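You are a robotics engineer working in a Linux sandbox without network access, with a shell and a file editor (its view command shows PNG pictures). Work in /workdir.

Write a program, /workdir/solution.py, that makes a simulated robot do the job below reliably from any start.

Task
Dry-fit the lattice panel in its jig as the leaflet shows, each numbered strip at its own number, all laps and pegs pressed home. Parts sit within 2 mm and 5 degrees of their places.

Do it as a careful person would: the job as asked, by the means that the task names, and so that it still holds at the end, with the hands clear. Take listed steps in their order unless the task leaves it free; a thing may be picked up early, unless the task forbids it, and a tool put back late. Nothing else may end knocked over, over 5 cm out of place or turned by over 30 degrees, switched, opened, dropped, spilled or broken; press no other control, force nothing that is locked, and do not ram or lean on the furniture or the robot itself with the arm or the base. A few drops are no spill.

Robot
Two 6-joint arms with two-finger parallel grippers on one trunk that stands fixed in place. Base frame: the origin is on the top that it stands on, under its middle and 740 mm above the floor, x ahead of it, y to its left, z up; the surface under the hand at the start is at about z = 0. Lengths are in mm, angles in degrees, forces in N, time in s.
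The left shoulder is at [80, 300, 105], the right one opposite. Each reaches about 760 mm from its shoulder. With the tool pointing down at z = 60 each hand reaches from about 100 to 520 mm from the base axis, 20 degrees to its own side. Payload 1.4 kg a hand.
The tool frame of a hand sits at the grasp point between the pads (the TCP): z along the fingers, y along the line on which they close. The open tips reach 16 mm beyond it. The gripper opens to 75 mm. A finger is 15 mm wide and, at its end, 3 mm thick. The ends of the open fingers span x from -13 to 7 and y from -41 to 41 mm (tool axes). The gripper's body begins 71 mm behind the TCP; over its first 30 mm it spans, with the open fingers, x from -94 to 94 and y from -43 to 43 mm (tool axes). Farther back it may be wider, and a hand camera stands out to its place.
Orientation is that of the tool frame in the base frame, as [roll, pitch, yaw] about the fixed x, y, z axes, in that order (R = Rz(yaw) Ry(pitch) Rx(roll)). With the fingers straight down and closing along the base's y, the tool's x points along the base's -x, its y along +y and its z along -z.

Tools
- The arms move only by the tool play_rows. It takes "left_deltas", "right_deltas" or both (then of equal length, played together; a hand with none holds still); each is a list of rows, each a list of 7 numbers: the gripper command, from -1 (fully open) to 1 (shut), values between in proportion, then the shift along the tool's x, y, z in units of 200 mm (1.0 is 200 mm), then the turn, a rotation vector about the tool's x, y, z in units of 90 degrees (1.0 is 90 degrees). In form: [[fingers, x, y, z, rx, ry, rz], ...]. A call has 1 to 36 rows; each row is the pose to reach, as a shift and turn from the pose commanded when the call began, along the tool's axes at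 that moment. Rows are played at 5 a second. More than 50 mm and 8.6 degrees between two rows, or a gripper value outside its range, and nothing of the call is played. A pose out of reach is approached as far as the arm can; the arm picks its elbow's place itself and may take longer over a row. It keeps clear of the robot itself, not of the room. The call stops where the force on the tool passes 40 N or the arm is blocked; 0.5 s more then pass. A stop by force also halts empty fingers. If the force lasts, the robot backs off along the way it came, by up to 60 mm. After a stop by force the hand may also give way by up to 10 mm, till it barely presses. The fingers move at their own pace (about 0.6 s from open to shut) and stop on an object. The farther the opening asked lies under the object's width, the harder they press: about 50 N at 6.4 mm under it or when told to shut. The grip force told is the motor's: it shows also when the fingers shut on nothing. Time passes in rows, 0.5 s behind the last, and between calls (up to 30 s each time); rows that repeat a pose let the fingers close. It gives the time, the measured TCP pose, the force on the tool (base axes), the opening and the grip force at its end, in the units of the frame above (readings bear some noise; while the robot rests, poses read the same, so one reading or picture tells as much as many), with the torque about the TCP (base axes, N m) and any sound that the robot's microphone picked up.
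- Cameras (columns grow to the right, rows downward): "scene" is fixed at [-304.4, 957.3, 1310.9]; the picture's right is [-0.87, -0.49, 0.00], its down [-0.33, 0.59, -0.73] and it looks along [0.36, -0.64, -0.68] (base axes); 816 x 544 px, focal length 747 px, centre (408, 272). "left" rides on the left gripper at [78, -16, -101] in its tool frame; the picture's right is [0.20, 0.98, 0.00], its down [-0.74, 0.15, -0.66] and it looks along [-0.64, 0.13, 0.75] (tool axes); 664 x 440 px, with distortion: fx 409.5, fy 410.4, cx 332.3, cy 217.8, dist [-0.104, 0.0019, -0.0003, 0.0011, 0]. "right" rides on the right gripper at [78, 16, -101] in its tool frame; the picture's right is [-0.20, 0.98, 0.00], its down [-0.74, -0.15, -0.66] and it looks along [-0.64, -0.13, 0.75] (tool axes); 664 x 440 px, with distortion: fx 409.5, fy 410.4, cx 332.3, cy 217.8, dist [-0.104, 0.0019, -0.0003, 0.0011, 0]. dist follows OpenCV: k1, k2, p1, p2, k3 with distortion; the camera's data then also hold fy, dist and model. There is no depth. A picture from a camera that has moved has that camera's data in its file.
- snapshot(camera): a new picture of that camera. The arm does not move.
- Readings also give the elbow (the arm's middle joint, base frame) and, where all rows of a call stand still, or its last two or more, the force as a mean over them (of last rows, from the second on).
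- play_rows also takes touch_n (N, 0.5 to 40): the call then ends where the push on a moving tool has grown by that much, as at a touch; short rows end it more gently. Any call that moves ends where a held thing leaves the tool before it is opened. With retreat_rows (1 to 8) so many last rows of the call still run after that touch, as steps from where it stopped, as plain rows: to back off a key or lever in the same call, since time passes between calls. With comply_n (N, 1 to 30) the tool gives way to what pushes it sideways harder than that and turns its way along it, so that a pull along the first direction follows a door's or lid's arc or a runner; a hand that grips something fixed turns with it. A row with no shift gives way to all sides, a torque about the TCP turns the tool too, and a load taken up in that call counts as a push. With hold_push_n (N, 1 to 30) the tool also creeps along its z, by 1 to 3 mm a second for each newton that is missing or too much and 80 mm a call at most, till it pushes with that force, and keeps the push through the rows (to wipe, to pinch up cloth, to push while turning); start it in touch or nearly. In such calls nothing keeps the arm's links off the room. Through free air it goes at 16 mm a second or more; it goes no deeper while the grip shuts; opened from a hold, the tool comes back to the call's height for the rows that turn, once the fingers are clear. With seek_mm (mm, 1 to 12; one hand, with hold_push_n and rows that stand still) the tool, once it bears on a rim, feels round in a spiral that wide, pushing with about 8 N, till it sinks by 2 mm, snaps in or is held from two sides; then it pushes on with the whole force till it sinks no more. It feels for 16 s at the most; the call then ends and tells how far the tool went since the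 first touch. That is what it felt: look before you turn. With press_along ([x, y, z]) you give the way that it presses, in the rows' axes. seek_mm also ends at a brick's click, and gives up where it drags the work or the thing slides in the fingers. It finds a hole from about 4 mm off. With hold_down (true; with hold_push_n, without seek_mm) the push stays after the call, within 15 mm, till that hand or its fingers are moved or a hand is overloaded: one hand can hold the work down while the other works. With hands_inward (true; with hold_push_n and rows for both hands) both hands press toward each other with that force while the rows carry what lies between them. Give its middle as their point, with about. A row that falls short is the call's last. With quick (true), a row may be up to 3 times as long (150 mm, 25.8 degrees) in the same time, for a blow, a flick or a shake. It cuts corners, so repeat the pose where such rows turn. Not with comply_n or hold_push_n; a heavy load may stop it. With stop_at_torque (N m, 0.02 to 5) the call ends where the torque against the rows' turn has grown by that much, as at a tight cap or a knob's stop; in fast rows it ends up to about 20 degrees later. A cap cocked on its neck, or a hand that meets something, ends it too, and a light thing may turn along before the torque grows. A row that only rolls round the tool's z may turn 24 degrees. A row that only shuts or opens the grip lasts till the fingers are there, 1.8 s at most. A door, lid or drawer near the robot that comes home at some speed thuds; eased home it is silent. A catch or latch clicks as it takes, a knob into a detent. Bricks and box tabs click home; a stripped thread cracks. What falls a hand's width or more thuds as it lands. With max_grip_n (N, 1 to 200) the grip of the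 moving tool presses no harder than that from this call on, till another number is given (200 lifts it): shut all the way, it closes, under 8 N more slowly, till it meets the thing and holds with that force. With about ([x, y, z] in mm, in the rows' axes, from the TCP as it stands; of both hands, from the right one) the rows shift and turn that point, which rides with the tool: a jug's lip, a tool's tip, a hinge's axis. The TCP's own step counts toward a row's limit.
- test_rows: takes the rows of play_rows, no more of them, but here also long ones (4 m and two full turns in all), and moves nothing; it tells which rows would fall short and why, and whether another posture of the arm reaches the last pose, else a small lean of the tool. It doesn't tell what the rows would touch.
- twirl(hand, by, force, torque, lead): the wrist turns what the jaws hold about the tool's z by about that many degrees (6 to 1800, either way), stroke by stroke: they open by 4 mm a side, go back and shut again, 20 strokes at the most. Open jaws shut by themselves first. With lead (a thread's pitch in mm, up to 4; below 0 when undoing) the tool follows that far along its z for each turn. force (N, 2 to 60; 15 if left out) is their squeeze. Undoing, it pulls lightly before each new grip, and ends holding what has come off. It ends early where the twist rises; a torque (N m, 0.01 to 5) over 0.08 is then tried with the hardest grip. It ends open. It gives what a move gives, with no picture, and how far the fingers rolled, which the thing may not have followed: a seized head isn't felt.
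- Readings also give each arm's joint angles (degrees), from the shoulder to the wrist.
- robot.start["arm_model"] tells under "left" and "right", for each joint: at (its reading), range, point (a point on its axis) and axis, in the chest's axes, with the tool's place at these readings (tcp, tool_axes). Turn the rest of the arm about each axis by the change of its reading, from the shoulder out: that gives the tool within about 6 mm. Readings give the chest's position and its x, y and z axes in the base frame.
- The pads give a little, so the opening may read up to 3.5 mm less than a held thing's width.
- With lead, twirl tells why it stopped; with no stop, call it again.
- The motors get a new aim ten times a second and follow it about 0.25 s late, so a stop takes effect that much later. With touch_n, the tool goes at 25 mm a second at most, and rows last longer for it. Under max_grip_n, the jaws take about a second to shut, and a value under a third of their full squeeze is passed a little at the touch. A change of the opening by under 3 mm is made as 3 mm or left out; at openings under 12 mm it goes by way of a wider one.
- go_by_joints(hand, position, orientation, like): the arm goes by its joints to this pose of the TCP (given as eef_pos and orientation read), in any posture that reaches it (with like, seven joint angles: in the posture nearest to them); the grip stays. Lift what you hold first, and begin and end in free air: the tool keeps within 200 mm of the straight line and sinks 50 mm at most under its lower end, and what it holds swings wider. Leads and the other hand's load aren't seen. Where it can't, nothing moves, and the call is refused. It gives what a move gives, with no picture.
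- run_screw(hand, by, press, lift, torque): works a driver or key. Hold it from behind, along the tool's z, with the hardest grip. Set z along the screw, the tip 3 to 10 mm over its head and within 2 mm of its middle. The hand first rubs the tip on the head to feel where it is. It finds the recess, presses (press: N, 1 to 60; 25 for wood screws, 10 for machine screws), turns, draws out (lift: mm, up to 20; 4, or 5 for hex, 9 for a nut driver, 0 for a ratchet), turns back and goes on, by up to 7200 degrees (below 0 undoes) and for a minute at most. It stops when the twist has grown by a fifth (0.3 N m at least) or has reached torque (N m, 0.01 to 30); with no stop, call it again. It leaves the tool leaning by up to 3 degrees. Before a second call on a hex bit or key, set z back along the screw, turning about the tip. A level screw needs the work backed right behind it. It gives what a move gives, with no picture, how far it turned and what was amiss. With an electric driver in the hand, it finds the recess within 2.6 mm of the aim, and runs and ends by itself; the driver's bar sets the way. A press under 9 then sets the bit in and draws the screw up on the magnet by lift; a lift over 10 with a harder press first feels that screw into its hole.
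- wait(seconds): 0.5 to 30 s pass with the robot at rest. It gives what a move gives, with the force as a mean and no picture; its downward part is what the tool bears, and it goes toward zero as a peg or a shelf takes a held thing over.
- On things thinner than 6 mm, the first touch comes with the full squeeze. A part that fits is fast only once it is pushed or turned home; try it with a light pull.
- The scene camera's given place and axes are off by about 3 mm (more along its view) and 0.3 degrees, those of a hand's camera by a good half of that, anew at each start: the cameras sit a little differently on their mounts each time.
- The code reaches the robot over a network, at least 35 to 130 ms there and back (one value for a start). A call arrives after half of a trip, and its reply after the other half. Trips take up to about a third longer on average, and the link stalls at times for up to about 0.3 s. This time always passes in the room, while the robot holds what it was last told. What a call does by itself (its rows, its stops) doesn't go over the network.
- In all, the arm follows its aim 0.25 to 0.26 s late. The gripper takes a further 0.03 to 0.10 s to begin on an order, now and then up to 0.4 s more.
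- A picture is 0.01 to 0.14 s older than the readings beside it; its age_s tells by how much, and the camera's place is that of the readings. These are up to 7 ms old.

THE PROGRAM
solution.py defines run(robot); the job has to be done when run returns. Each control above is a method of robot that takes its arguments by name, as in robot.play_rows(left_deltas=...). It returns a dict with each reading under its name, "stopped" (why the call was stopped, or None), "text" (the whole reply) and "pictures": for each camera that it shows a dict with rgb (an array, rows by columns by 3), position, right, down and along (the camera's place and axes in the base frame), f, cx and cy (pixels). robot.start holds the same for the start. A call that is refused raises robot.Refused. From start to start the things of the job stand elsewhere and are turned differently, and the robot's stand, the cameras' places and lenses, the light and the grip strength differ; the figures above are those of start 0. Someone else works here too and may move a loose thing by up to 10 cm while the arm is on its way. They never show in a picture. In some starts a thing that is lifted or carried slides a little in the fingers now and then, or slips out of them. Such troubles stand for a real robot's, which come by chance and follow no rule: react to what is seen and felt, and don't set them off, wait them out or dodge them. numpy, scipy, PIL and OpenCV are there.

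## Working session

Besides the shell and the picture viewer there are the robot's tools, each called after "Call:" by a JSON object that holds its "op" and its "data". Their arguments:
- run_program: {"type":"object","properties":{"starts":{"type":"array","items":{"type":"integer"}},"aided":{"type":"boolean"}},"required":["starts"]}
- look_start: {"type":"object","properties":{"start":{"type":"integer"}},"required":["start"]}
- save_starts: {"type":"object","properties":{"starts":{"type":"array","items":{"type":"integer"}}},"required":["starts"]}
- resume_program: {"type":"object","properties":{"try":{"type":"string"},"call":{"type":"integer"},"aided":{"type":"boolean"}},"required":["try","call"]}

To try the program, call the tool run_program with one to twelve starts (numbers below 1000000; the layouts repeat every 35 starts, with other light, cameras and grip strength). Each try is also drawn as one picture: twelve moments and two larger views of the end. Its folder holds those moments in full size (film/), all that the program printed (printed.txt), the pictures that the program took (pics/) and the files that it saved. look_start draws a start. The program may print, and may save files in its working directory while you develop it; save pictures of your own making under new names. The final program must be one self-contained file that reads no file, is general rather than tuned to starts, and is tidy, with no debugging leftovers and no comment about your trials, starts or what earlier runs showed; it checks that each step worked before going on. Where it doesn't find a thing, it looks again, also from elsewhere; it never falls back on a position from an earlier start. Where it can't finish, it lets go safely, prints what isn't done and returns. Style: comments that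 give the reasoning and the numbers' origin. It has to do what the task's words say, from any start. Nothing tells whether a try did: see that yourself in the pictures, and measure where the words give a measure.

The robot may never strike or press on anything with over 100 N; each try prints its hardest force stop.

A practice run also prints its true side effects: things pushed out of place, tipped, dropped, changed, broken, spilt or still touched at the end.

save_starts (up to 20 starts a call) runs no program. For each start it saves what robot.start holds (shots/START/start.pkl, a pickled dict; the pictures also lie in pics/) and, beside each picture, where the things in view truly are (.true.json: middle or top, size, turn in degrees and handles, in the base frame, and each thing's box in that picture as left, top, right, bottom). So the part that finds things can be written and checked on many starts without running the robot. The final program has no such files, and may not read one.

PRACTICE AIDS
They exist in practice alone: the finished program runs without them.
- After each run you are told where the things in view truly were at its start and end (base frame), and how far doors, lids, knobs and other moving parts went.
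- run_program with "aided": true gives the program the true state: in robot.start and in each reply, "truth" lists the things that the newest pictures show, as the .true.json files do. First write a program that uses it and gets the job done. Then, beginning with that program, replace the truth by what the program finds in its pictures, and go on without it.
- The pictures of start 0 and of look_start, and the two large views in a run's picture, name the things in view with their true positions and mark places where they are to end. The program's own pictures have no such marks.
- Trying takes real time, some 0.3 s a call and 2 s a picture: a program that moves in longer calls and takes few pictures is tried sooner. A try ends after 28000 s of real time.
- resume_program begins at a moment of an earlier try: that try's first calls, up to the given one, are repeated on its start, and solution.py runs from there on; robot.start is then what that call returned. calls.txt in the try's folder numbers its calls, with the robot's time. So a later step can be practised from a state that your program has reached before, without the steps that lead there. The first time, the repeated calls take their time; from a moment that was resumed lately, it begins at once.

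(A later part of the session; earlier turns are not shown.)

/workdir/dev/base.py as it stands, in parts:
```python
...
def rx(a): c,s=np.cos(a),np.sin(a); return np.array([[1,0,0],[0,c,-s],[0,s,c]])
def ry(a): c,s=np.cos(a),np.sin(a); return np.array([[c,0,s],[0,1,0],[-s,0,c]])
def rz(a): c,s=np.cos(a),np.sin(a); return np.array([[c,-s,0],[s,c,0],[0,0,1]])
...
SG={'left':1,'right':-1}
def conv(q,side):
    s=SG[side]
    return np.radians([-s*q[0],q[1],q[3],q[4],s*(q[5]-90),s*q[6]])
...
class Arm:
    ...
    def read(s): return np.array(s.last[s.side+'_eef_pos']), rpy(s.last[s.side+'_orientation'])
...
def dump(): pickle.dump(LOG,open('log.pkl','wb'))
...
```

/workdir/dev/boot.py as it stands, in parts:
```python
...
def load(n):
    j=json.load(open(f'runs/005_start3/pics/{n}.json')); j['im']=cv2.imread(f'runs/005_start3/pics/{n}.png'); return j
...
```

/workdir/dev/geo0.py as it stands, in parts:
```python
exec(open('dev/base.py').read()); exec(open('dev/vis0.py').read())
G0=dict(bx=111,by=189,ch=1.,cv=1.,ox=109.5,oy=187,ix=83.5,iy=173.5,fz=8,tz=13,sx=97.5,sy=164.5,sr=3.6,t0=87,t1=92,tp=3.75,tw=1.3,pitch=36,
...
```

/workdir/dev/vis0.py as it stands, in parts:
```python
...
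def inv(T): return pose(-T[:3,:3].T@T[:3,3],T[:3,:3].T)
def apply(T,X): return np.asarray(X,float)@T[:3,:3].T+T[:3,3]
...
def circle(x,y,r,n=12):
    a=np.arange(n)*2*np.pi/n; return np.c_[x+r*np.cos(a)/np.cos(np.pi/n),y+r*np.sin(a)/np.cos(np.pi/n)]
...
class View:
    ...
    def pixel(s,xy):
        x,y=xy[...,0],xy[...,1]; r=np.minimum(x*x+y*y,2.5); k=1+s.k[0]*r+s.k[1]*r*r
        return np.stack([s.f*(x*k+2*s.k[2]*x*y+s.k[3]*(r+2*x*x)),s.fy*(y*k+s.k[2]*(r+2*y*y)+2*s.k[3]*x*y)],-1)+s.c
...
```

View /workdir/start0/pics/000_scene.png

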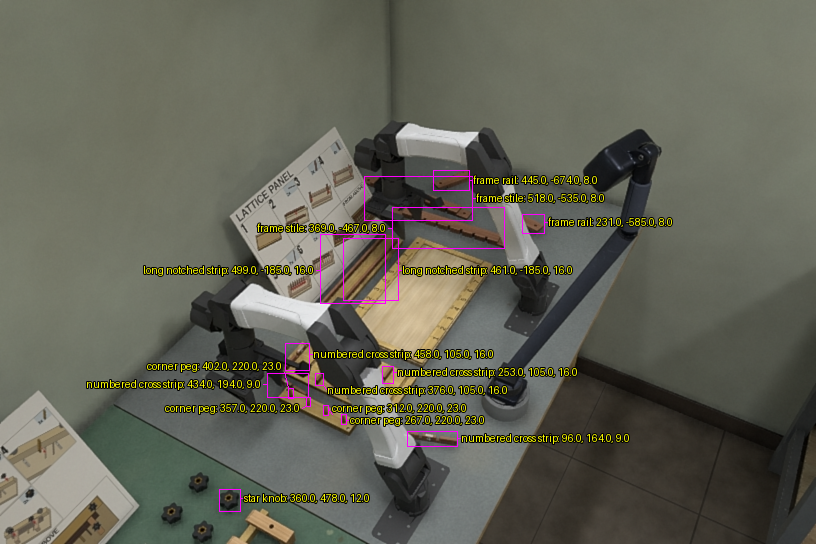

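```bash
cd /workdir && cat tmp/truth.txt
```

```text
== 0 L [393.6, 295.9, 115.2] R [396.8, -296.2, 120.0] cam [-304.4  957.3 1310.9] 747.3 [0.2, 0.2, 105.2]
    corner peg (267,220,23|-90) (312,220,23|-90) (357,220,23|-90) (402,220,23|-90)
    frame rail (231,-585,8|168) (445,-674,8|-120)
    frame stile (369,-467,8|3) (518,-535,8|0)
    long notched strip (461,-185,16|-90) (499,-185,16|-90)
    numbered cross strip (96,164,9|19) (253,105,16|-90) (376,105,16|-90) (434,194,9|174) (458,105,16|-90)
== 1 L [215.8, 614.3, 111.7] R [396.8, -296.0, 119.9] cam [-339.8  800.7 1146.6] 747.3 [-0.0, 0.2, 105.1]
    corner peg (267,520,23|-90) (312,520,23|-90) (357,520,23|-90)
    frame rail (284,-330,8|71) (463,-299,8|35)
    frame stile (321,-109,8|-1) (358,-179,8|2)
    long notched strip (461,115,16|-90) (499,115,16|-90)
    numbered cross strip (139,462,9|-165) (253,405,16|-90) (294,405,16|-90) (335,405,16|-90) (376,405,16|-90) (417,405,16|-90) (458,405,16|-90)
== 2 L [394.7, 295.9, 114.4] R [396.9, -295.7, 120.1] cam [ -54.2 -382.7 1136.7] 698.0 [0.1, 0.0, 104.9]
    corner peg (267,220,23|-90) (312,220,23|-90) (357,220,23|-90)
    frame rail (316,-583,8|27) (567,-577,8|-131)
    frame stile (250,-419,8|1) (372,-472,8|0)
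    long notched strip (461,-185,16|-90) (499,-185,16|-90)
    numbered cross strip (128,120,9|-46) (253,105,16|-90) (294,105,16|-90) (335,105,16|-90) (376,105,16|-90) (417,105,16|-90) (458,105,16|-90)
== 3 L [395.8, 295.7, 114.9] R [397.0, -296.2, 120.1] cam [-238.4  571.  1255.3] 747.3 [0.0, -0.1, 104.9]
    corner peg (267,420,23|-90) (312,420,23|-90) (357,420,23|-90)
    frame rail (352,-410,8|60) (513,-419,8|-45)
    frame stile (321,-219,8|-5) (346,-291,8|-2)
    long notched strip (461,15,16|-90) (499,15,16|-90)
    numbered cross strip (147,181,9|-69) (253,305,16|-90) (310,222,9|6) (335,305,16|-90) (376,305,16|-90) (417,305,16|-90) (458,305,16|-90)
== 4 L [205.9, 621.9, 113.2] R [396.5, -295.5, 120.7] cam [-175.6  674.   869. ] 547.8 [0.1, -0.4, 105.0]
    corner peg (267,520,23|-90) (312,520,23|-90) (357,520,23|-90)
    frame rail (228,-333,8|129) (381,-292,8|137)
    frame stile (170,-106,8|-2) (298,-176,8|-176)
    long notched strip (461,115,16|-90) (499,115,16|-90)
    numbered cross strip (126,455,9|129) (253,405,16|-90) (294,405,16|-90) (335,405,16|-90) (376,405,16|-90) (417,405,16|-90) (590,442,9|-89)
== 5 L [189.0, 627.8, 112.5] R [398.2, -295.7, 119.7] cam [-100.4   18.2  624.3] 390.4 [0.1, 0.1, 105.0]
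    corner peg (217,570,23|-90) (262,570,23|-90) (307,570,23|-90)
    frame rail (263,-264,8|-179) (429,-311,8|126)
    frame stile (195,-154,8|4) (247,-68,8|-4)
    long notched strip (411,165,16|-90) (449,165,16|-90)
    numbered cross strip (-18,485,9|52) (203,455,16|-90) (244,455,16|-90) (285,455,16|-90) (315,538,9|173) (367,455,16|-90) (408,455,16|-90)
== 6 L [395.3, 295.7, 120.6] R [305.0, -296.6, 125.7] cam [-594.   841.3 1480.8] 747.3 [-0.0, 0.0, 104.8]
    frame rail (121,-664,8|-22)
    frame stile (188,-460,8|4) (241,-563,8|-4)
    leaflet (474,-235,133|-90)
    long notched strip (311,-235,16|-90) (349,-235,16|-90)
    numbered cross strip (-132,-62,9|142) (103,55,16|-90) (144,55,16|-90) (185,55,16|-90) (226,55,16|-90) (267,55,16|-90) (308,55,16|-90)
== 7 L [396.2, 295.8, 115.3] R [397.8, -295.9, 119.7] cam [-180.3 -452.6 1449.7] 747.3 [0.0, 0.2, 104.9]
    corner peg (267,320,23|-90) (312,320,23|-90) (357,320,23|-90)
    frame rail (332,-590,8|175) (343,-499,8|-19)
    frame stile (340,-384,8|-1) (360,-330,8|0)
    long notched strip (461,-85,16|-90) (499,-85,16|-90)
    numbered cross strip (26,84,9|-15) (253,205,16|-90) (294,205,16|-90) (335,205,16|-90) (376,205,16|-90) (417,205,16|-90) (557,299,9|-79)
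== 8 L [398.2, 296.0, 114.3] R [396.9, -295.9, 120.3] cam [-283.8  945.8 1414.7] 747.3 [-0.0, -0.2, 105.0]
    corner peg (217,270,23|-90) (262,270,23|-90) (307,270,23|-90) (352,270,23|-90)
    frame rail (524,-549,8|165)
    frame stile (192,-451,8|0) (438,-391,8|0)
    long notched strip (386,-74,9|86) (449,-135,16|-90)
    numbered cross strip (34,98,9|143) (203,155,16|-90) (244,155,16|-90) (299,78,9|-5) (326,155,16|-90) (367,155,16|-90) (408,155,16|-90)
== 9 L [396.3, 295.7, 128.2] R [399.7, -295.9, 126.4] cam [-251.2  583.6 1239.2] 674.4 [0.0, 0.2, 105.2]
    corner peg (267,420,23|-90) (312,420,23|-90) (357,420,23|-90)
    frame rail (412,-441,8|91) (606,-389,8|135)
    frame stile (281,-224,8|-7) (324,-303,8|-2)
    long notched strip (461,15,16|-90) (499,15,16|-90)
    numbered cross strip (165,407,9|95) (253,305,16|-90) (294,305,16|-90) (335,305,16|-90) (376,305,16|-90) (417,305,16|-90) (458,305,16|-90)
== 10 L [398.8, 296.1, 121.0] R [396.8, -296.0, 120.4] cam [  16.9  -70.8 1132.3] 747.3 [0.1, -0.2, 105.0]
    corner peg (267,270,23|-90) (312,270,23|-90) (357,270,23|-90)
    frame rail (117,-448,8|63) (483,-491,8|-3)
    frame stile (392,-610,8|-16) (482,-410,8|-9)
    long notched strip (461,-135,16|-90) (499,-135,16|-90)
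    numbered cross strip (171,262,9|-133) (253,155,16|-90) (294,155,16|-90) (335,155,16|-90) (376,155,16|-90) (417,155,16|-90) (458,155,16|-90)
== 11 L [397.2, 295.9, 111.0] R [304.5, -295.8, 126.1] cam [-259.6  591.   708.1] 666.7 [0.0, 0.0, 104.9]
    corner peg (117,170,23|-90) (162,170,23|-90) (207,170,23|-90)
    frame rail (99,-692,8|39) (316,-683,8|4)
    frame stile (98,-491,8|0) (210,-546,8|0)
    long notched strip (283,-274,9|89) (349,-235,16|-90)
    numbered cross strip (-101,6,9|-60) (26,158,9|162) (144,55,16|-90) (185,55,16|-90) (226,55,16|-90) (267,55,16|-90) (308,55,16|-90)
== 12 L [398.2, 296.0, 120.4] R [397.5, -295.9, 119.6] cam [-387.7  735.8  917.3] 747.3 [-0.0, -0.0, 105.1]
    corner peg (267,320,23|-90) (312,320,23|-90) (357,320,23|-90)
    frame rail (277,-533,8|113) (415,-542,8|48)
    frame stile (279,-376,8|180) (337,-310,8|0)
    long notched strip (461,-85,16|-90) (499,-85,16|-90)
    numbered cross strip (212,205,16|-90) (253,205,16|-90) (294,205,16|-90) (335,205,16|-90) (376,205,16|-90) (417,205,16|-90) (458,205,16|-90)
== 13 L [396.9, 295.7, 114.8] R [397.2, -295.8, 119.9] cam [-506.  1346.  1588.1] 747.3 [-0.1, 0.0, 105.0]
    corner peg (357,270,23|-90) (402,270,23|-90)
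    frame rail (423,-602,8|179) (464,-503,8|6)
    frame stile (360,-446,8|0) (410,-390,8|1)
    long notched strip (461,-135,16|-90) (499,-135,16|-90)
    numbered cross strip (170,123,9|-95) (253,155,16|-90) (294,155,16|-90) (335,155,16|-90) (376,155,16|-90) (417,155,16|-90) (458,155,16|-90)
== 14 L [396.9, 295.7, 109.2] R [396.5, -295.7, 124.2] cam [-509.4  859.5 1256.1] 747.3 [-0.0, -0.0, 105.0]
    corner peg (217,270,23|-90) (262,270,23|-90) (307,270,23|-90) (352,270,23|-90)
    frame rail (527,-487,8|-176)
    frame stile (270,-378,8|-1) (281,-432,8|0)
    long notched strip (411,-135,16|-90) (449,-135,16|-90)
    numbered cross strip (62,143,9|-165) (203,155,16|-90) (244,155,16|-90) (285,155,16|-90) (326,155,16|-90) (367,155,16|-90) (408,155,16|-90)
== 15 L [393.6, 296.0, 117.3] R [395.1, -295.9, 122.6] cam [-1022.5  1292.4  1283.5] 747.3 [0.1, 0.1, 105.0]
    corner peg (357,220,23|-90) (402,220,23|-90)
    frame rail (263,-540,8|-12) (575,-532,8|32)
    frame stile (208,-639,8|-174) (282,-453,8|-3)
    long notched strip (461,-185,16|-90) (499,-185,16|-90)
    numbered cross strip (161,75,9|-58) (253,105,16|-90) (294,105,16|-90) (335,105,16|-90) (376,105,16|-90) (417,105,16|-90) (458,105,16|-90)
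== 16 L [397.3, 295.4, 115.3] R [396.9, -296.0, 120.9] cam [  53.2 -378.1 1134. ] 582.5 [-0.0, -0.0, 105.0]
    corner peg (267,220,23|-90) (312,220,23|-90) (357,220,23|-90)
    frame rail (85,-571,8|8) (329,-622,8|-62)
    frame stile (251,-428,8|6) (360,-496,8|0)
    long notched strip (461,-185,16|-90) (499,-185,16|-90)
    numbered cross strip (83,63,9|-98) (253,105,16|-90) (294,105,16|-90) (335,105,16|-90) (379,187,9|171) (417,105,16|-90) (458,105,16|-90)
== 17 L [396.6, 295.9, 114.9] R [396.7, -296.0, 120.3] cam [ -46.9 -643.2 1042.1] 685.4 [0.1, -0.3, 105.0]
    corner peg (267,220,23|-90) (312,220,23|-90) (357,220,23|-90)
    frame rail (365,-610,8|176) (625,-604,8|72)
    frame stile (345,-492,8|-2) (369,-429,8|179)
    long notched strip (461,-185,16|-90) (499,-185,16|-90)
    numbered cross strip (142,160,9|-158) (253,105,16|-90) (294,105,16|-90) (335,105,16|-90) (376,105,16|-90) (417,105,16|-90) (458,105,16|-90)
== 18 L [398.0, 295.6, 116.3] R [396.3, -295.7, 121.2] cam [-164.5  913.5  962.8] 690.6 [-0.1, -0.1, 105.1]
    corner peg (267,320,23|-90) (312,320,23|-90) (357,320,23|-90)
    frame rail (248,-535,8|4) (599,-550,8|9)
    frame stile (323,-437,8|2) (328,-333,8|2)
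    long notched strip (461,-85,16|-90) (499,-85,16|-90)
    numbered cross strip (161,311,9|-74) (253,205,16|-90) (294,205,16|-90) (335,205,16|-90) (376,205,16|-90) (417,205,16|-90) (458,205,16|-90)
== 19 L [395.6, 295.6, 114.8] R [396.2, -296.3, 120.6] cam [-249.2  375.2  846. ] 536.4 [-0.1, -0.0, 104.9]
    corner peg (217,170,23|-90) (262,170,23|-90) (307,170,23|-90)
    frame rail (95,-698,8|-57) (430,-678,8|80)
    frame stile (234,-476,8|8) (351,-555,8|-2)
    long notched strip (411,-235,16|-90) (449,-235,16|-90)
    numbered cross strip (59,113,9|154) (203,55,16|-90) (244,55,16|-90) (285,55,16|-90) (326,55,16|-90) (367,55,16|-90) (408,55,16|-90)
== 20 L [397.8, 295.9, 117.0] R [397.4, -296.2, 119.6] cam [-272.   391.4  744.7] 581.3 [0.1, 0.0, 104.9]
    corner peg (267,220,23|-90) (312,220,23|-90) (357,220,23|-90)
    frame rail (393,-648,8|-96) (528,-652,8|-46)
    frame stile (374,-453,8|-173) (468,-527,8|178)
    long notched strip (461,-185,16|-90) (499,-185,16|-90)
    numbered cross strip (101,98,9|88) (253,105,16|-90) (306,189,9|-4) (335,105,16|-90) (376,105,16|-90) (417,105,16|-90) (458,105,16|-90)
== 21 L [395.3, 295.4, 115.5] R [396.5, -296.3, 120.5] cam [-251.4  341.8  948.3] 611.2 [0.0, -0.1, 105.0]
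    corner peg (167,220,23|-90) (212,220,23|-90) (257,220,23|-90)
    frame rail (40,-544,8|76) (352,-662,8|-128)
    frame stile (264,-504,8|0) (271,-441,8|1)
    long notched strip (361,-185,16|-90) (399,-185,16|-90)
    numbered cross strip (-75,-68,9|96) (67,-40,9|84) (232,13,9|-177) (235,105,16|-90) (276,105,16|-90) (317,105,16|-90) (358,105,16|-90)
== 22 L [397.1, 295.5, 108.6] R [304.6, -296.3, 126.8] cam [-743.9  866.7 1343.4] 747.3 [0.1, -0.2, 105.0]
    corner peg (117,170,23|-90) (162,170,23|-90) (207,170,23|-90) (252,170,23|-90)
    frame rail (141,-711,8|-157)
    frame stile (98,-470,8|8) (243,-565,8|8)
    long notched strip (283,-200,9|92) (349,-235,16|-90)
    numbered cross strip (-92,25,9|-72) (103,55,16|-90) (144,55,16|-90) (185,55,16|-90) (226,55,16|-90) (267,55,16|-90) (308,55,16|-90)
== 23 L [395.3, 295.5, 113.6] R [398.0, -295.9, 120.3] cam [-64.6 314.1 986.1] 502.0 [0.2, -0.1, 105.0]
    corner peg (168,220,23|-90) (213,220,23|-90) (258,220,23|-90)
    frame rail (22,-554,8|111) (239,-644,8|101)
    frame stile (286,-426,8|3) (338,-508,8|179)
    long notched strip (361,-185,16|-90) (399,-185,16|-90)
    numbered cross strip (-36,74,9|-170) (67,175,9|0) (194,105,16|-90) (235,105,16|-90) (276,105,16|-90) (317,105,16|-90) (358,105,16|-90)
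== 24 L [395.9, 296.0, 109.5] R [398.5, -296.2, 119.3] cam [-24.  617.8 809.2] 608.1 [0.1, -0.2, 104.9]
    corner peg (267,370,23|-90) (312,370,23|-90) (357,370,23|-90)
    frame rail (135,-456,8|68) (528,-497,8|151)
    frame stile (395,-290,8|-4) (470,-372,8|3)
    long notched strip (461,-35,16|-90) (499,-35,16|-90)
    numbered cross strip (88,94,9|144) (253,255,16|-90) (294,255,16|-90) (335,255,16|-90) (376,255,16|-90) (417,255,16|-90) (458,255,16|-90)
== 25 L [397.6, 296.3, 114.0] R [396.0, -296.0, 120.4] cam [-344.2 1047.3 1276.6] 747.3 [0.3, 0.0, 105.0]
    corner peg (267,220,23|-90) (312,220,23|-90) (357,220,23|-90) (402,220,23|-90)
    frame rail (319,-635,8|1) (500,-657,8|153)
    frame stile (310,-421,8|-2) (371,-483,8|0)
    long notched strip (461,-185,16|-90) (499,-185,16|-90)
    numbered cross strip (109,121,9|56) (253,105,16|-90) (335,105,16|-90) (376,105,16|-90) (417,105,16|-90) (458,105,16|-90)
== 26 L [397.7, 296.1, 123.0] R [399.1, -295.9, 126.7] cam [-721.1 1065.9 1040.3] 747.3 [0.0, -0.0, 105.1]
    corner peg (267,220,23|-90) (312,220,23|-90) (357,220,23|-90)
    frame rail (244,-567,8|2) (483,-644,8|-173)
    frame stile (110,-496,8|-179) (267,-426,8|2)
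    long notched strip (461,-185,16|-90) (499,-185,16|-90)
    numbered cross strip (90,75,9|-104) (253,105,16|-90) (294,105,16|-90) (335,105,16|-90) (376,105,16|-90) (417,105,16|-90) (458,105,16|-90)
== 27 L [231.8, 609.9, 105.9] R [397.3, -296.4, 130.4] cam [ -86.3 -346.1  987.8] 524.3 [-0.0, 0.0, 104.9]
    corner peg (267,520,23|-90) (312,520,23|-90)
    frame rail (189,-345,8|64) (491,-314,8|21)
    frame stile (330,-131,8|-4) (360,-196,8|2)
    hold-down arm (255,788,16|-90)
    long notched strip (461,115,16|-90) (499,115,16|-90)
    numbered cross strip (156,522,9|-162) (253,405,16|-90) (311,322,9|8) (335,405,16|-90) (376,405,16|-90) (417,405,16|-90) (458,405,16|-90)
== 28 L [398.0, 295.7, 119.9] R [396.8, -296.1, 125.7] cam [-267.  1360.1  689.5] 747.3 [0.0, -0.2, 105.0]
    corner peg (267,220,23|-90) (312,220,23|-90) (357,220,23|-90)
    frame rail (179,-554,8|-4) (493,-572,8|10)
    frame stile (272,-673,8|-13) (487,-483,8|5)
    long notched strip (461,-185,16|-90) (499,-185,16|-90)
    numbered cross strip (142,-20,9|-156) (253,105,16|-90) (294,105,16|-90) (335,105,16|-90) (376,105,16|-90) (417,105,16|-90) (582,70,9|173)
== 29 L [397.0, 295.2, 115.1] R [397.6, -296.2, 119.9] cam [-483.   948.9 1396.8] 747.3 [0.1, -0.1, 105.0]
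    corner peg (217,270,23|-90) (262,270,23|-90) (307,270,23|-90)
    frame rail (226,-571,8|156) (565,-546,8|-125)
    frame stile (81,-450,8|0) (310,-380,8|0)
    long notched strip (411,-135,16|-90) (449,-135,16|-90)
    numbered cross strip (162,155,16|-90) (203,155,16|-90) (268,69,9|171) (285,155,16|-90) (326,155,16|-90) (367,155,16|-90) (408,155,16|-90)
== 30 L [392.9, 295.7, 115.6] R [396.4, -296.5, 120.5] cam [-185.6  854.6  994.6] 742.2 [-0.1, 0.1, 105.0]
    corner peg (267,370,23|-90) (312,370,23|-90) (357,370,23|-90)
    frame rail (317,-521,8|-97) (610,-463,8|140)
    frame stile (351,-280,8|-1) (356,-348,8|1)
    long notched strip (461,-35,16|-90) (499,-35,16|-90)
    numbered cross strip (44,94,9|-10) (253,255,16|-90) (294,255,16|-90) (335,255,16|-90) (376,255,16|-90) (421,176,9|177) (458,255,16|-90)
== 31 L [396.8, 295.8, 115.2] R [397.5, -296.4, 120.3] cam [-450.3  798.3 1401.1] 747.3 [-0.0, -0.0, 105.1]
    corner peg (267,270,23|-90) (312,270,23|-90) (357,270,23|-90)
    frame rail (88,-468,8|-3) (250,-621,8|154)
    frame stile (360,-380,8|0) (512,-479,8|-1)
    long notched strip (461,-135,16|-90) (499,-135,16|-90)
    numbered cross strip (76,87,9|102) (253,155,16|-90) (294,155,16|-90) (335,155,16|-90) (376,155,16|-90) (417,155,16|-90) (458,155,16|-90)
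== 32 L [398.2, 295.2, 115.7] R [396.4, -295.8, 121.7] cam [-416.   995.6 1233.4] 747.3 [-0.1, 0.0, 105.1]
    corner peg (267,320,23|-90) (312,320,23|-90) (357,320,23|-90)
    frame rail (122,-510,8|74) (308,-493,8|-17)
    frame stile (417,-342,8|5) (515,-416,8|-179)
    long notched strip (434,-140,9|-89) (499,-85,16|-90)
    numbered cross strip (122,205,9|-89) (253,205,16|-90) (294,205,16|-90) (335,205,16|-90) (376,205,16|-90) (417,205,16|-90) (458,205,16|-90)
== 33 L [212.8, 619.4, 113.3] R [396.7, -296.1, 120.2] cam [  74.8   28.7 1152.6] 681.7 [0.2, 0.2, 105.0]
    corner peg (267,520,23|-90) (312,520,23|-90) (357,520,23|-90)
    frame rail (345,-339,8|-3) (415,-283,8|-1)
    frame stile (244,-125,8|173) (303,-202,8|2)
    long notched strip (461,115,16|-90) (499,115,16|-90)
    numbered cross strip (135,340,9|95) (253,405,16|-90) (294,405,16|-90) (335,405,16|-90) (376,405,16|-90) (417,405,16|-90) (458,405,16|-90)
== 34 L [396.9, 295.6, 115.4] R [397.0, -296.2, 120.3] cam [-260.3 1088.7 1308.8] 747.3 [-0.0, 0.1, 105.1]
    corner peg (267,320,23|-90) (312,320,23|-90) (357,320,23|-90)
    frame rail (178,-456,8|-103) (443,-429,8|-171)
    frame stile (360,-330,8|0) (462,-584,8|-164)
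    long notched strip (461,-85,16|-90) (499,-85,16|-90)
    numbered cross strip (120,55,9|159) (253,205,16|-90) (294,205,16|-90) (335,205,16|-90) (376,205,16|-90) (417,205,16|-90) (458,205,16|-90)
```

```bash
cd /workdir && ls runs/004_start0/pics runs/003_start5/* | head -60; cat dev/mont.py; cat dev/e1.py
```

```text
runs/003_start5/pics:
000_left.json
000_left.png
000_right.json
000_right.png
000_scene.json
000_scene.png

runs/004_start0/pics:
000_left.json
000_left.png
000_right.json
000_right.png
000_scene.json
000_scene.png
002_right.json
002_right.png
004_right.json
004_right.png
006_right.json
006_right.png
008_right.json
008_right.png
011_right.json
011_right.png
013_right.json
013_right.png
015_right.json
015_right.png
018_right.json
018_right.png
020_right.json
020_right.png
022_right.json
022_right.png
024_right.json
024_right.png
027_left.json
027_left.png
029_left.json
029_left.png
030_scene.json
030_scene.png
import sys,cv2,numpy as np
# usage: mont.py out cols scale rot files...
out,cols,sc,rot=sys.argv[1],int(sys.argv[2]),float(sys.argv[3]),int(sys.argv[4])
ims=[]
for f in sys.argv[5:]:
    im=cv2.imread(f)
    if rot: im=cv2.rotate(im,cv2.ROTATE_180)
    im=cv2.resize(im,None,fx=sc,fy=sc,interpolation=cv2.INTER_CUBIC if sc>1 else cv2.INTER_AREA)
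    cv2.putText(im,f.split('/')[-1],(4,14),0,0.5,(0,255,255),1); ims.append(im)
h=max(i.shape[0] for i in ims); w=max(i.shape[1] for i in ims)
ims=[cv2.copyMakeBorder(i,0,h-i.shape[0],0,w-i.shape[1],0) for i in ims]
while len(ims)%cols: ims.append(np.zeros_like(ims[0]))
cv2.imwrite(out,np.vstack([np.hstack(ims[i:i+cols]) for i in range(0,len(ims),cols)]))
def run(robot):
    L=Arm(robot,'left'); R=Arm(robot,'right')
    print(robot.start.keys()); print(robot.start.get('truth'))
    r=R.go([380,-296,250],down()); R.show(); print(r['text']); print(r.keys(), r['pictures'].keys())
    r=R.snap(); print(r['text']); print(r.get('truth'))
    for y in (-280,-185,-90):
        R.go([470,y,260],down(0,30)); R.show(); R.snap()
        R.go([470,y,170],down(0,30)); R.show(); R.snap()
    R.go([330,-185,260],down(0,-20)); R.show(); R.snap()
    R.go([330,-185,200],down(0,-20)); R.show(); R.snap()
    R.go([330,-480,200],down(0,-20)); R.show(); R.snap()
    R.go([330,-480,100],down(0,0)); R.show(); R.snap()
    L.go([330,140,200],down(0,-20)); L.show(); L.snap()
    L.go([330,140,100],down(0,0)); L.show(); L.snap()
    L.snap('scene')
    dump()
```

```bash
cd /workdir && python3 dev/mont.py tmp/a.png 2 1.4 1 runs/004_start0/pics/0{04,08,11,13}_right.png
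```

```text
(no output)
```

View /workdir/tmp/a.png

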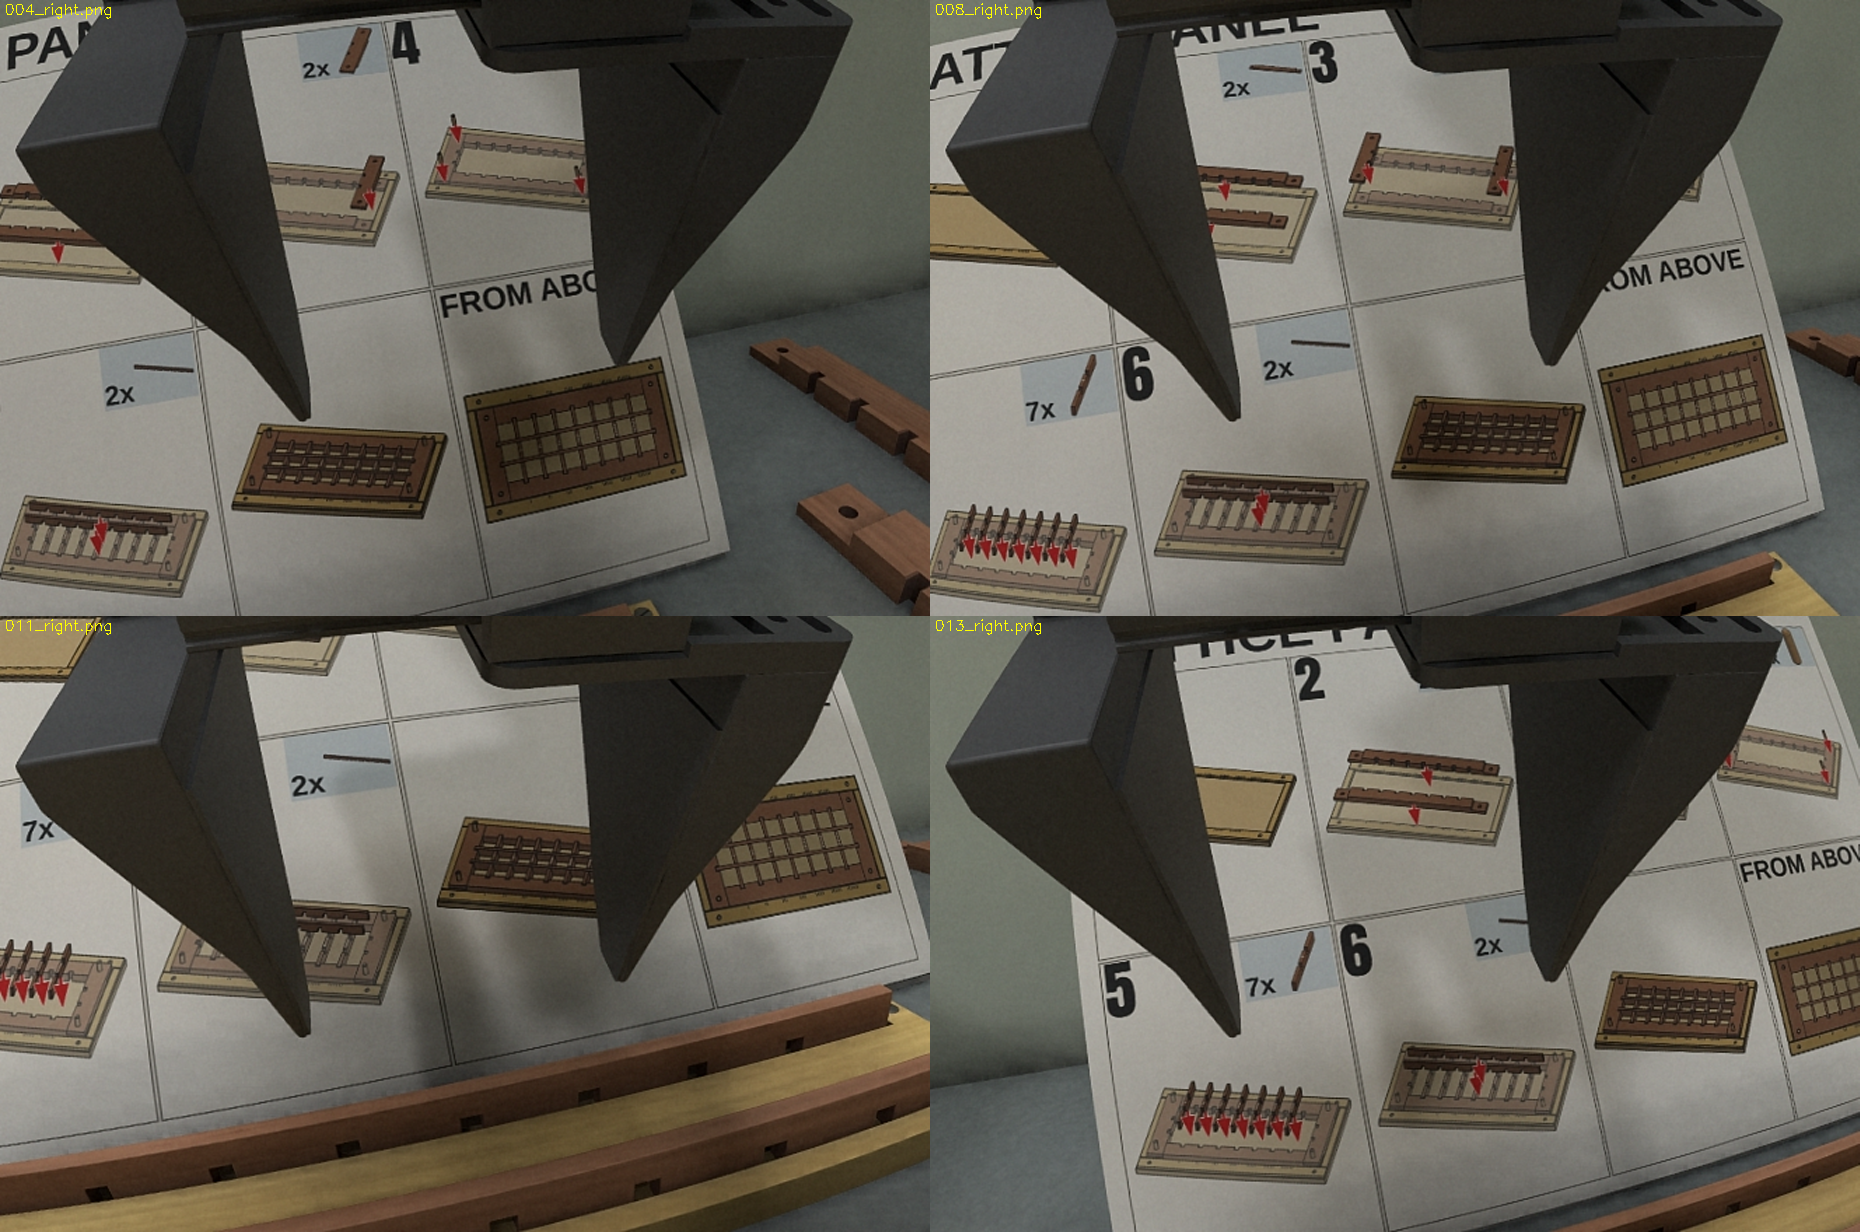

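```bash
cd /workdir && cat > dev/rect.py <<'EOF'
exec(open('dev/base.py').read()); exec(open('dev/vis0.py').read())
import sys
S=[int(a) for a in sys.argv[1:]]
ims=[]
xs=np.arange(1000,-400,-4.); ys=np.arange(1150,-1150,-4.)
X,Y=np.meshgrid(xs,ys,indexing='ij')
for s in S:
    st=pickle.load(open(f'shots/{s}/start.pkl','rb')); v=View(st['pictures']['scene'])
    P=apply(inv(v.read),np.stack([X,Y,0*X],-1)); uv=v.pixel(P[...,:2]/np.maximum(P[...,2:],1)).astype('f4')
    im=cv2.remap(v.rgb,uv[...,0],uv[...,1],cv2.INTER_LINEAR)[...,::-1]
    im=(255*(im/255)**.8).astype('u1').copy()
    for x in range(-200,1000,200): r=int((1000-x)/4); im[r,::4]=(0,255,255); cv2.putText(im,str(x),(0,r),0,.35,(0,255,255))
    for y in range(-1000,1001,200): c=int((1150-y)/4); im[::4,c]=(0,255,255); cv2.putText(im,str(y),(c,345),0,.35,(0,255,255))
    cv2.putText(im,str(s),(40,20),0,.7,(0,0,255),2); ims.append(im)
while len(ims)%3: ims.append(0*ims[0])
cv2.imwrite('tmp/a.png',np.vstack([np.hstack(ims[i:i+3]) for i in range(0,len(ims),3)]))
EOF
OMP_NUM_THREADS=1 python3 dev/rect.py 0 1 2 4 5 6 7 13 15 17 22 27
```

```text
(no output)
```

View /workdir/tmp/a.png

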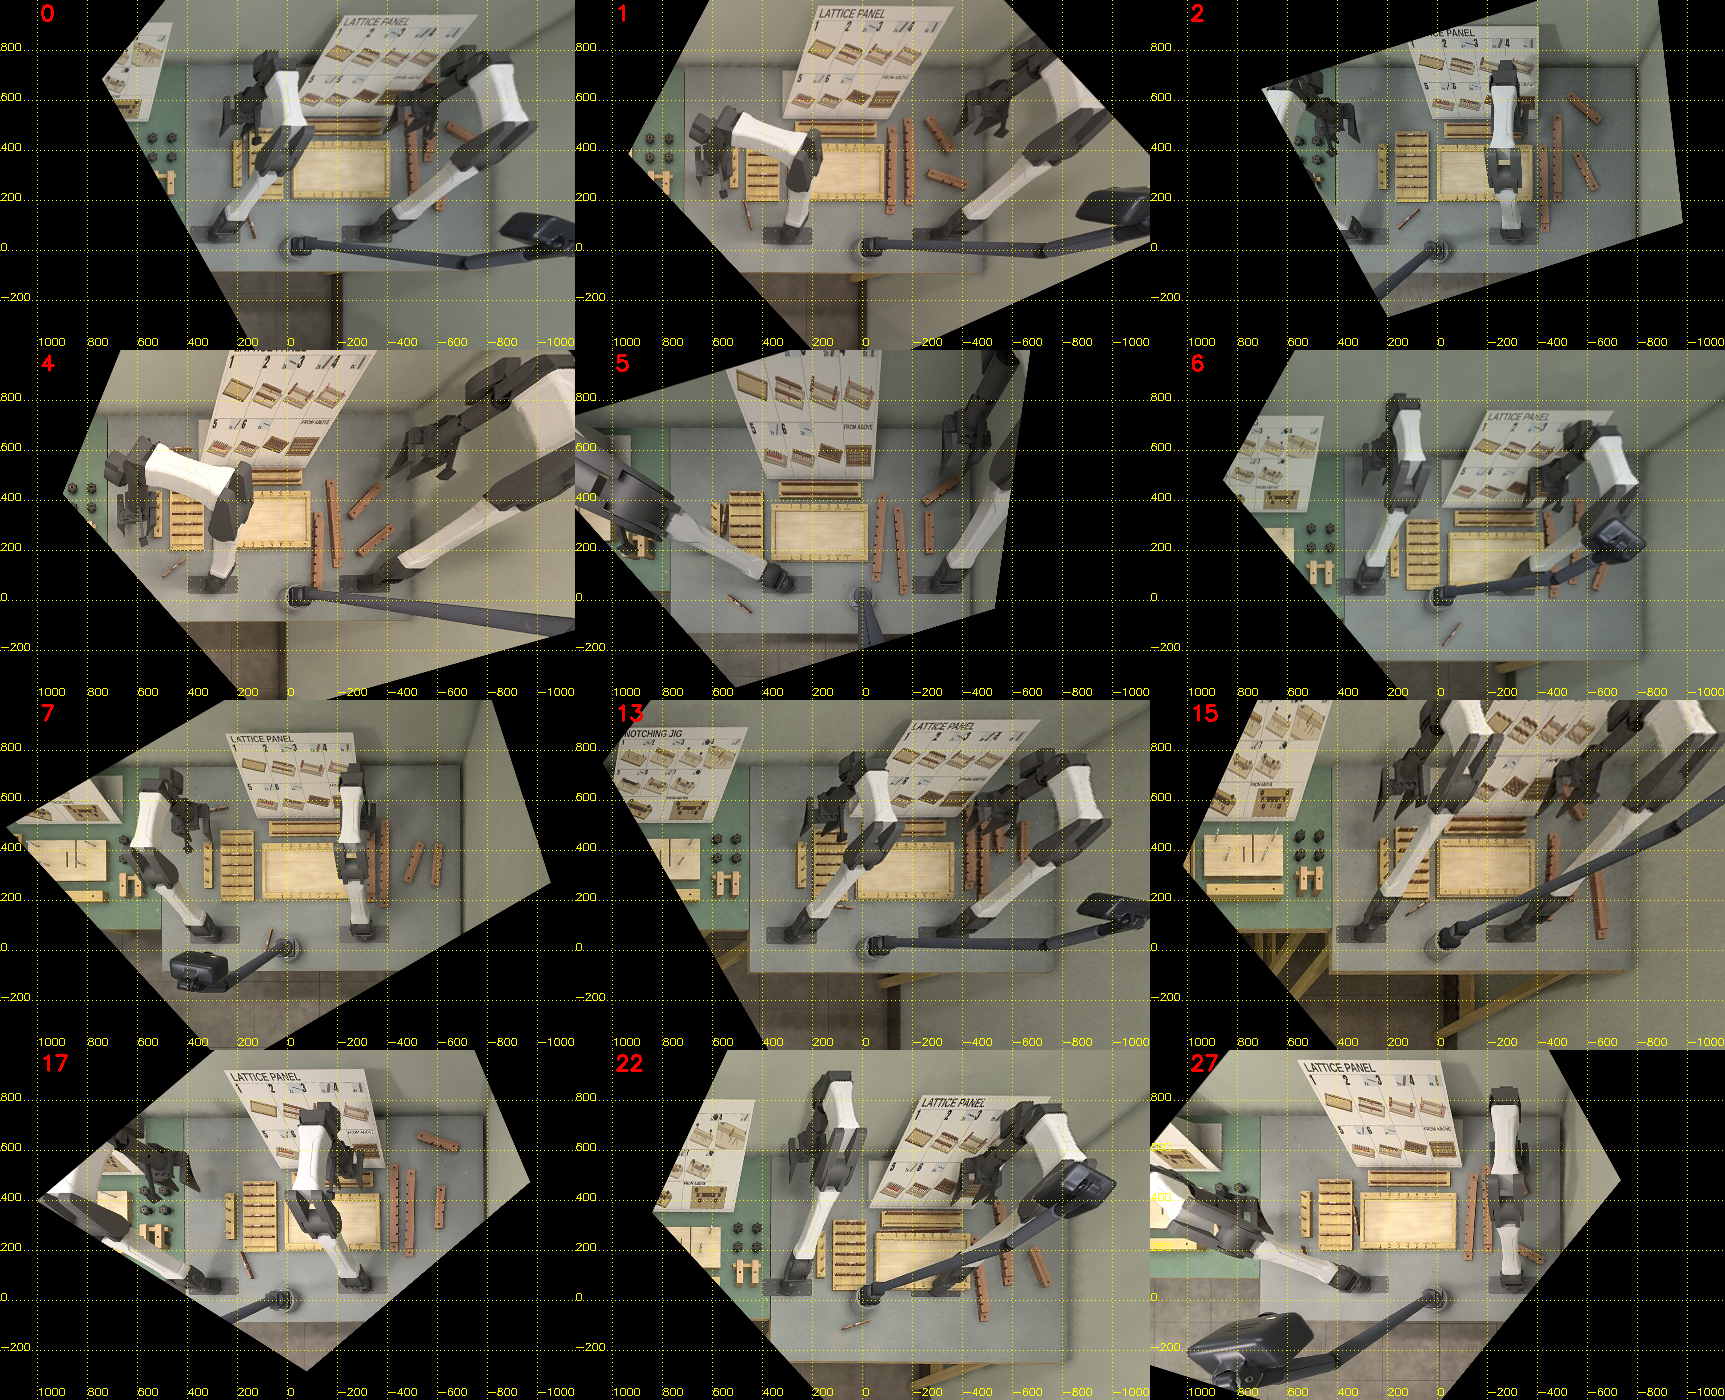

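```bash
cd /workdir && cat > dev/ovl.py <<'EOF'
exec(open('dev/base.py').read()); exec(open('dev/vis0.py').read())
import sys,json
JIG={}
for s in range(35):
    t=json.load(open([f for f in __import__('glob').glob(f'shots/{s}/pics/*scene.true.json')][0]))
    if s==0: print(str(t)[:600])
import re
txt=open('tmp/truth.txt').read().split('== ')[1:]
for b in txt:
    s=int(b.split()[0]); l=[x for x in b.split('\n') if 'long' in x][0]; m=[tuple(map(int,a)) for a in re.findall(r'\((-?\d+),(-?\d+),16',l)][-1]; JIG[s]=(m[0]-189,m[1])
pickle.dump(JIG,open('tmp/jig.pkl','wb'))
ims=[]
for s in [int(a) for a in sys.argv[1:]]:
    st=pickle.load(open(f'shots/{s}/start.pkl','rb')); v=View(st['pictures']['scene']); J=np.r_[JIG[s],0]
    im=cv2.resize((255*(v.rgb[...,::-1]/255)**.8).astype('u1'),None,fx=1.15,fy=1.15)
    def px(X):
        P=apply(inv(v.read),X); return (v.pixel(P[...,:2]/np.maximum(P[...,2:],1))*1.15).astype('i4'),v.f*1.15/P[...,2]
    def poly(X,c=(0,255,255)): cv2.polylines(im,[px(np.array(X,float))[0]],False,c,1)
    def ball(X,r,c=(0,255,0)):
        p,k=px(np.array(X,float)); 
        if k>0 and k<20: cv2.circle(im,tuple(map(int,p)),int(r*k),c,1)
    poly(J+[(-395,600,0),(425,600,0),(425,-600,0),(-395,-600,0),(-395,600,0)]); poly(J+[(430,-615,0),(430,-615,400)])
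    poly(J+[(215,190,0),(413,190,266),(413,-190,266),(215,-190,0),(215,190,0)],(0,0,255))
    for z in(0,30): ball((0,0,z),45)
    for t in np.linspace(0,1,6): ball(np.array((0,0,60))*(1-t)+t*np.array((-150,0,620)),25)
    for side in SG:
        a=conv(st[side+'_joint angles'],side); R=rz(a[0]); p0=np.array([60,SG[side]*300,105.]); p=p0+R@[20,0,0]
        for z in(10,50): ball(p0*[1,1,0]+[0,0,z],40)
        poly(p0*[1,1,0]+[(-36,-100,0),(36,-100,0),(36,100,0),(-36,100,0),(-36,-100,0)])
        R=R@ry(a[1]); p1=p+R@[0,0,264]; R=R@ry(a[2]); pe=p1+R@[-60,0,30]; p2=p1+R@[-60,0,245]; R=R@ry(a[3]-np.pi); p3=p2+R@[0,0,-74]; R=R@rx(a[4])
        for A,B,r in((p,p1,42),(pe,p2,36),(p2,p3,40),(p3,p3+R@[0,0,-70],42)):
            for t in np.linspace(0,1,4): ball(A+(B-A)*t,r,(255,255,0))
    ims.append(im)
cv2.imwrite('tmp/a.png',np.vstack([np.hstack(ims[i:i+2]) for i in range(0,len(ims),2)]))
EOF
OMP_NUM_THREADS=1 python3 dev/ovl.py 28 17 11 4
```

```text
{'time_s': 0.0, 'things': [{'name': 'frame stile', 'centre': [369.0, -467.0, 8.0], 'size': [346.0, 32.0, 16.0], 'yaw': 3.0, 'tilt': 0, 'foot_top_z': [0.0, 16.0], 'box': [392, 207, 504, 248]}, {'name': 'frame rail', 'centre': [231.0, -585.0, 8.0], 'size': [166.0, 32.0, 16.0], 'yaw': 168.0, 'tilt': 0, 'foot_top_z': [0.0, 16.0], 'box': [522, 214, 544, 233]}, {'name': 'frame stile', 'centre': [518.0, -535.0, 8.0], 'size': [346.0, 32.0, 16.0], 'yaw': 0.0, 'tilt': 0, 'foot_top_z': [0.0, 16.0], 'box': [364, 176, 472, 220]}, {'name': 'frame rail', 'centre': [445.0, -674.0, 8.0], 'size': [166.0, 32.0, 
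```

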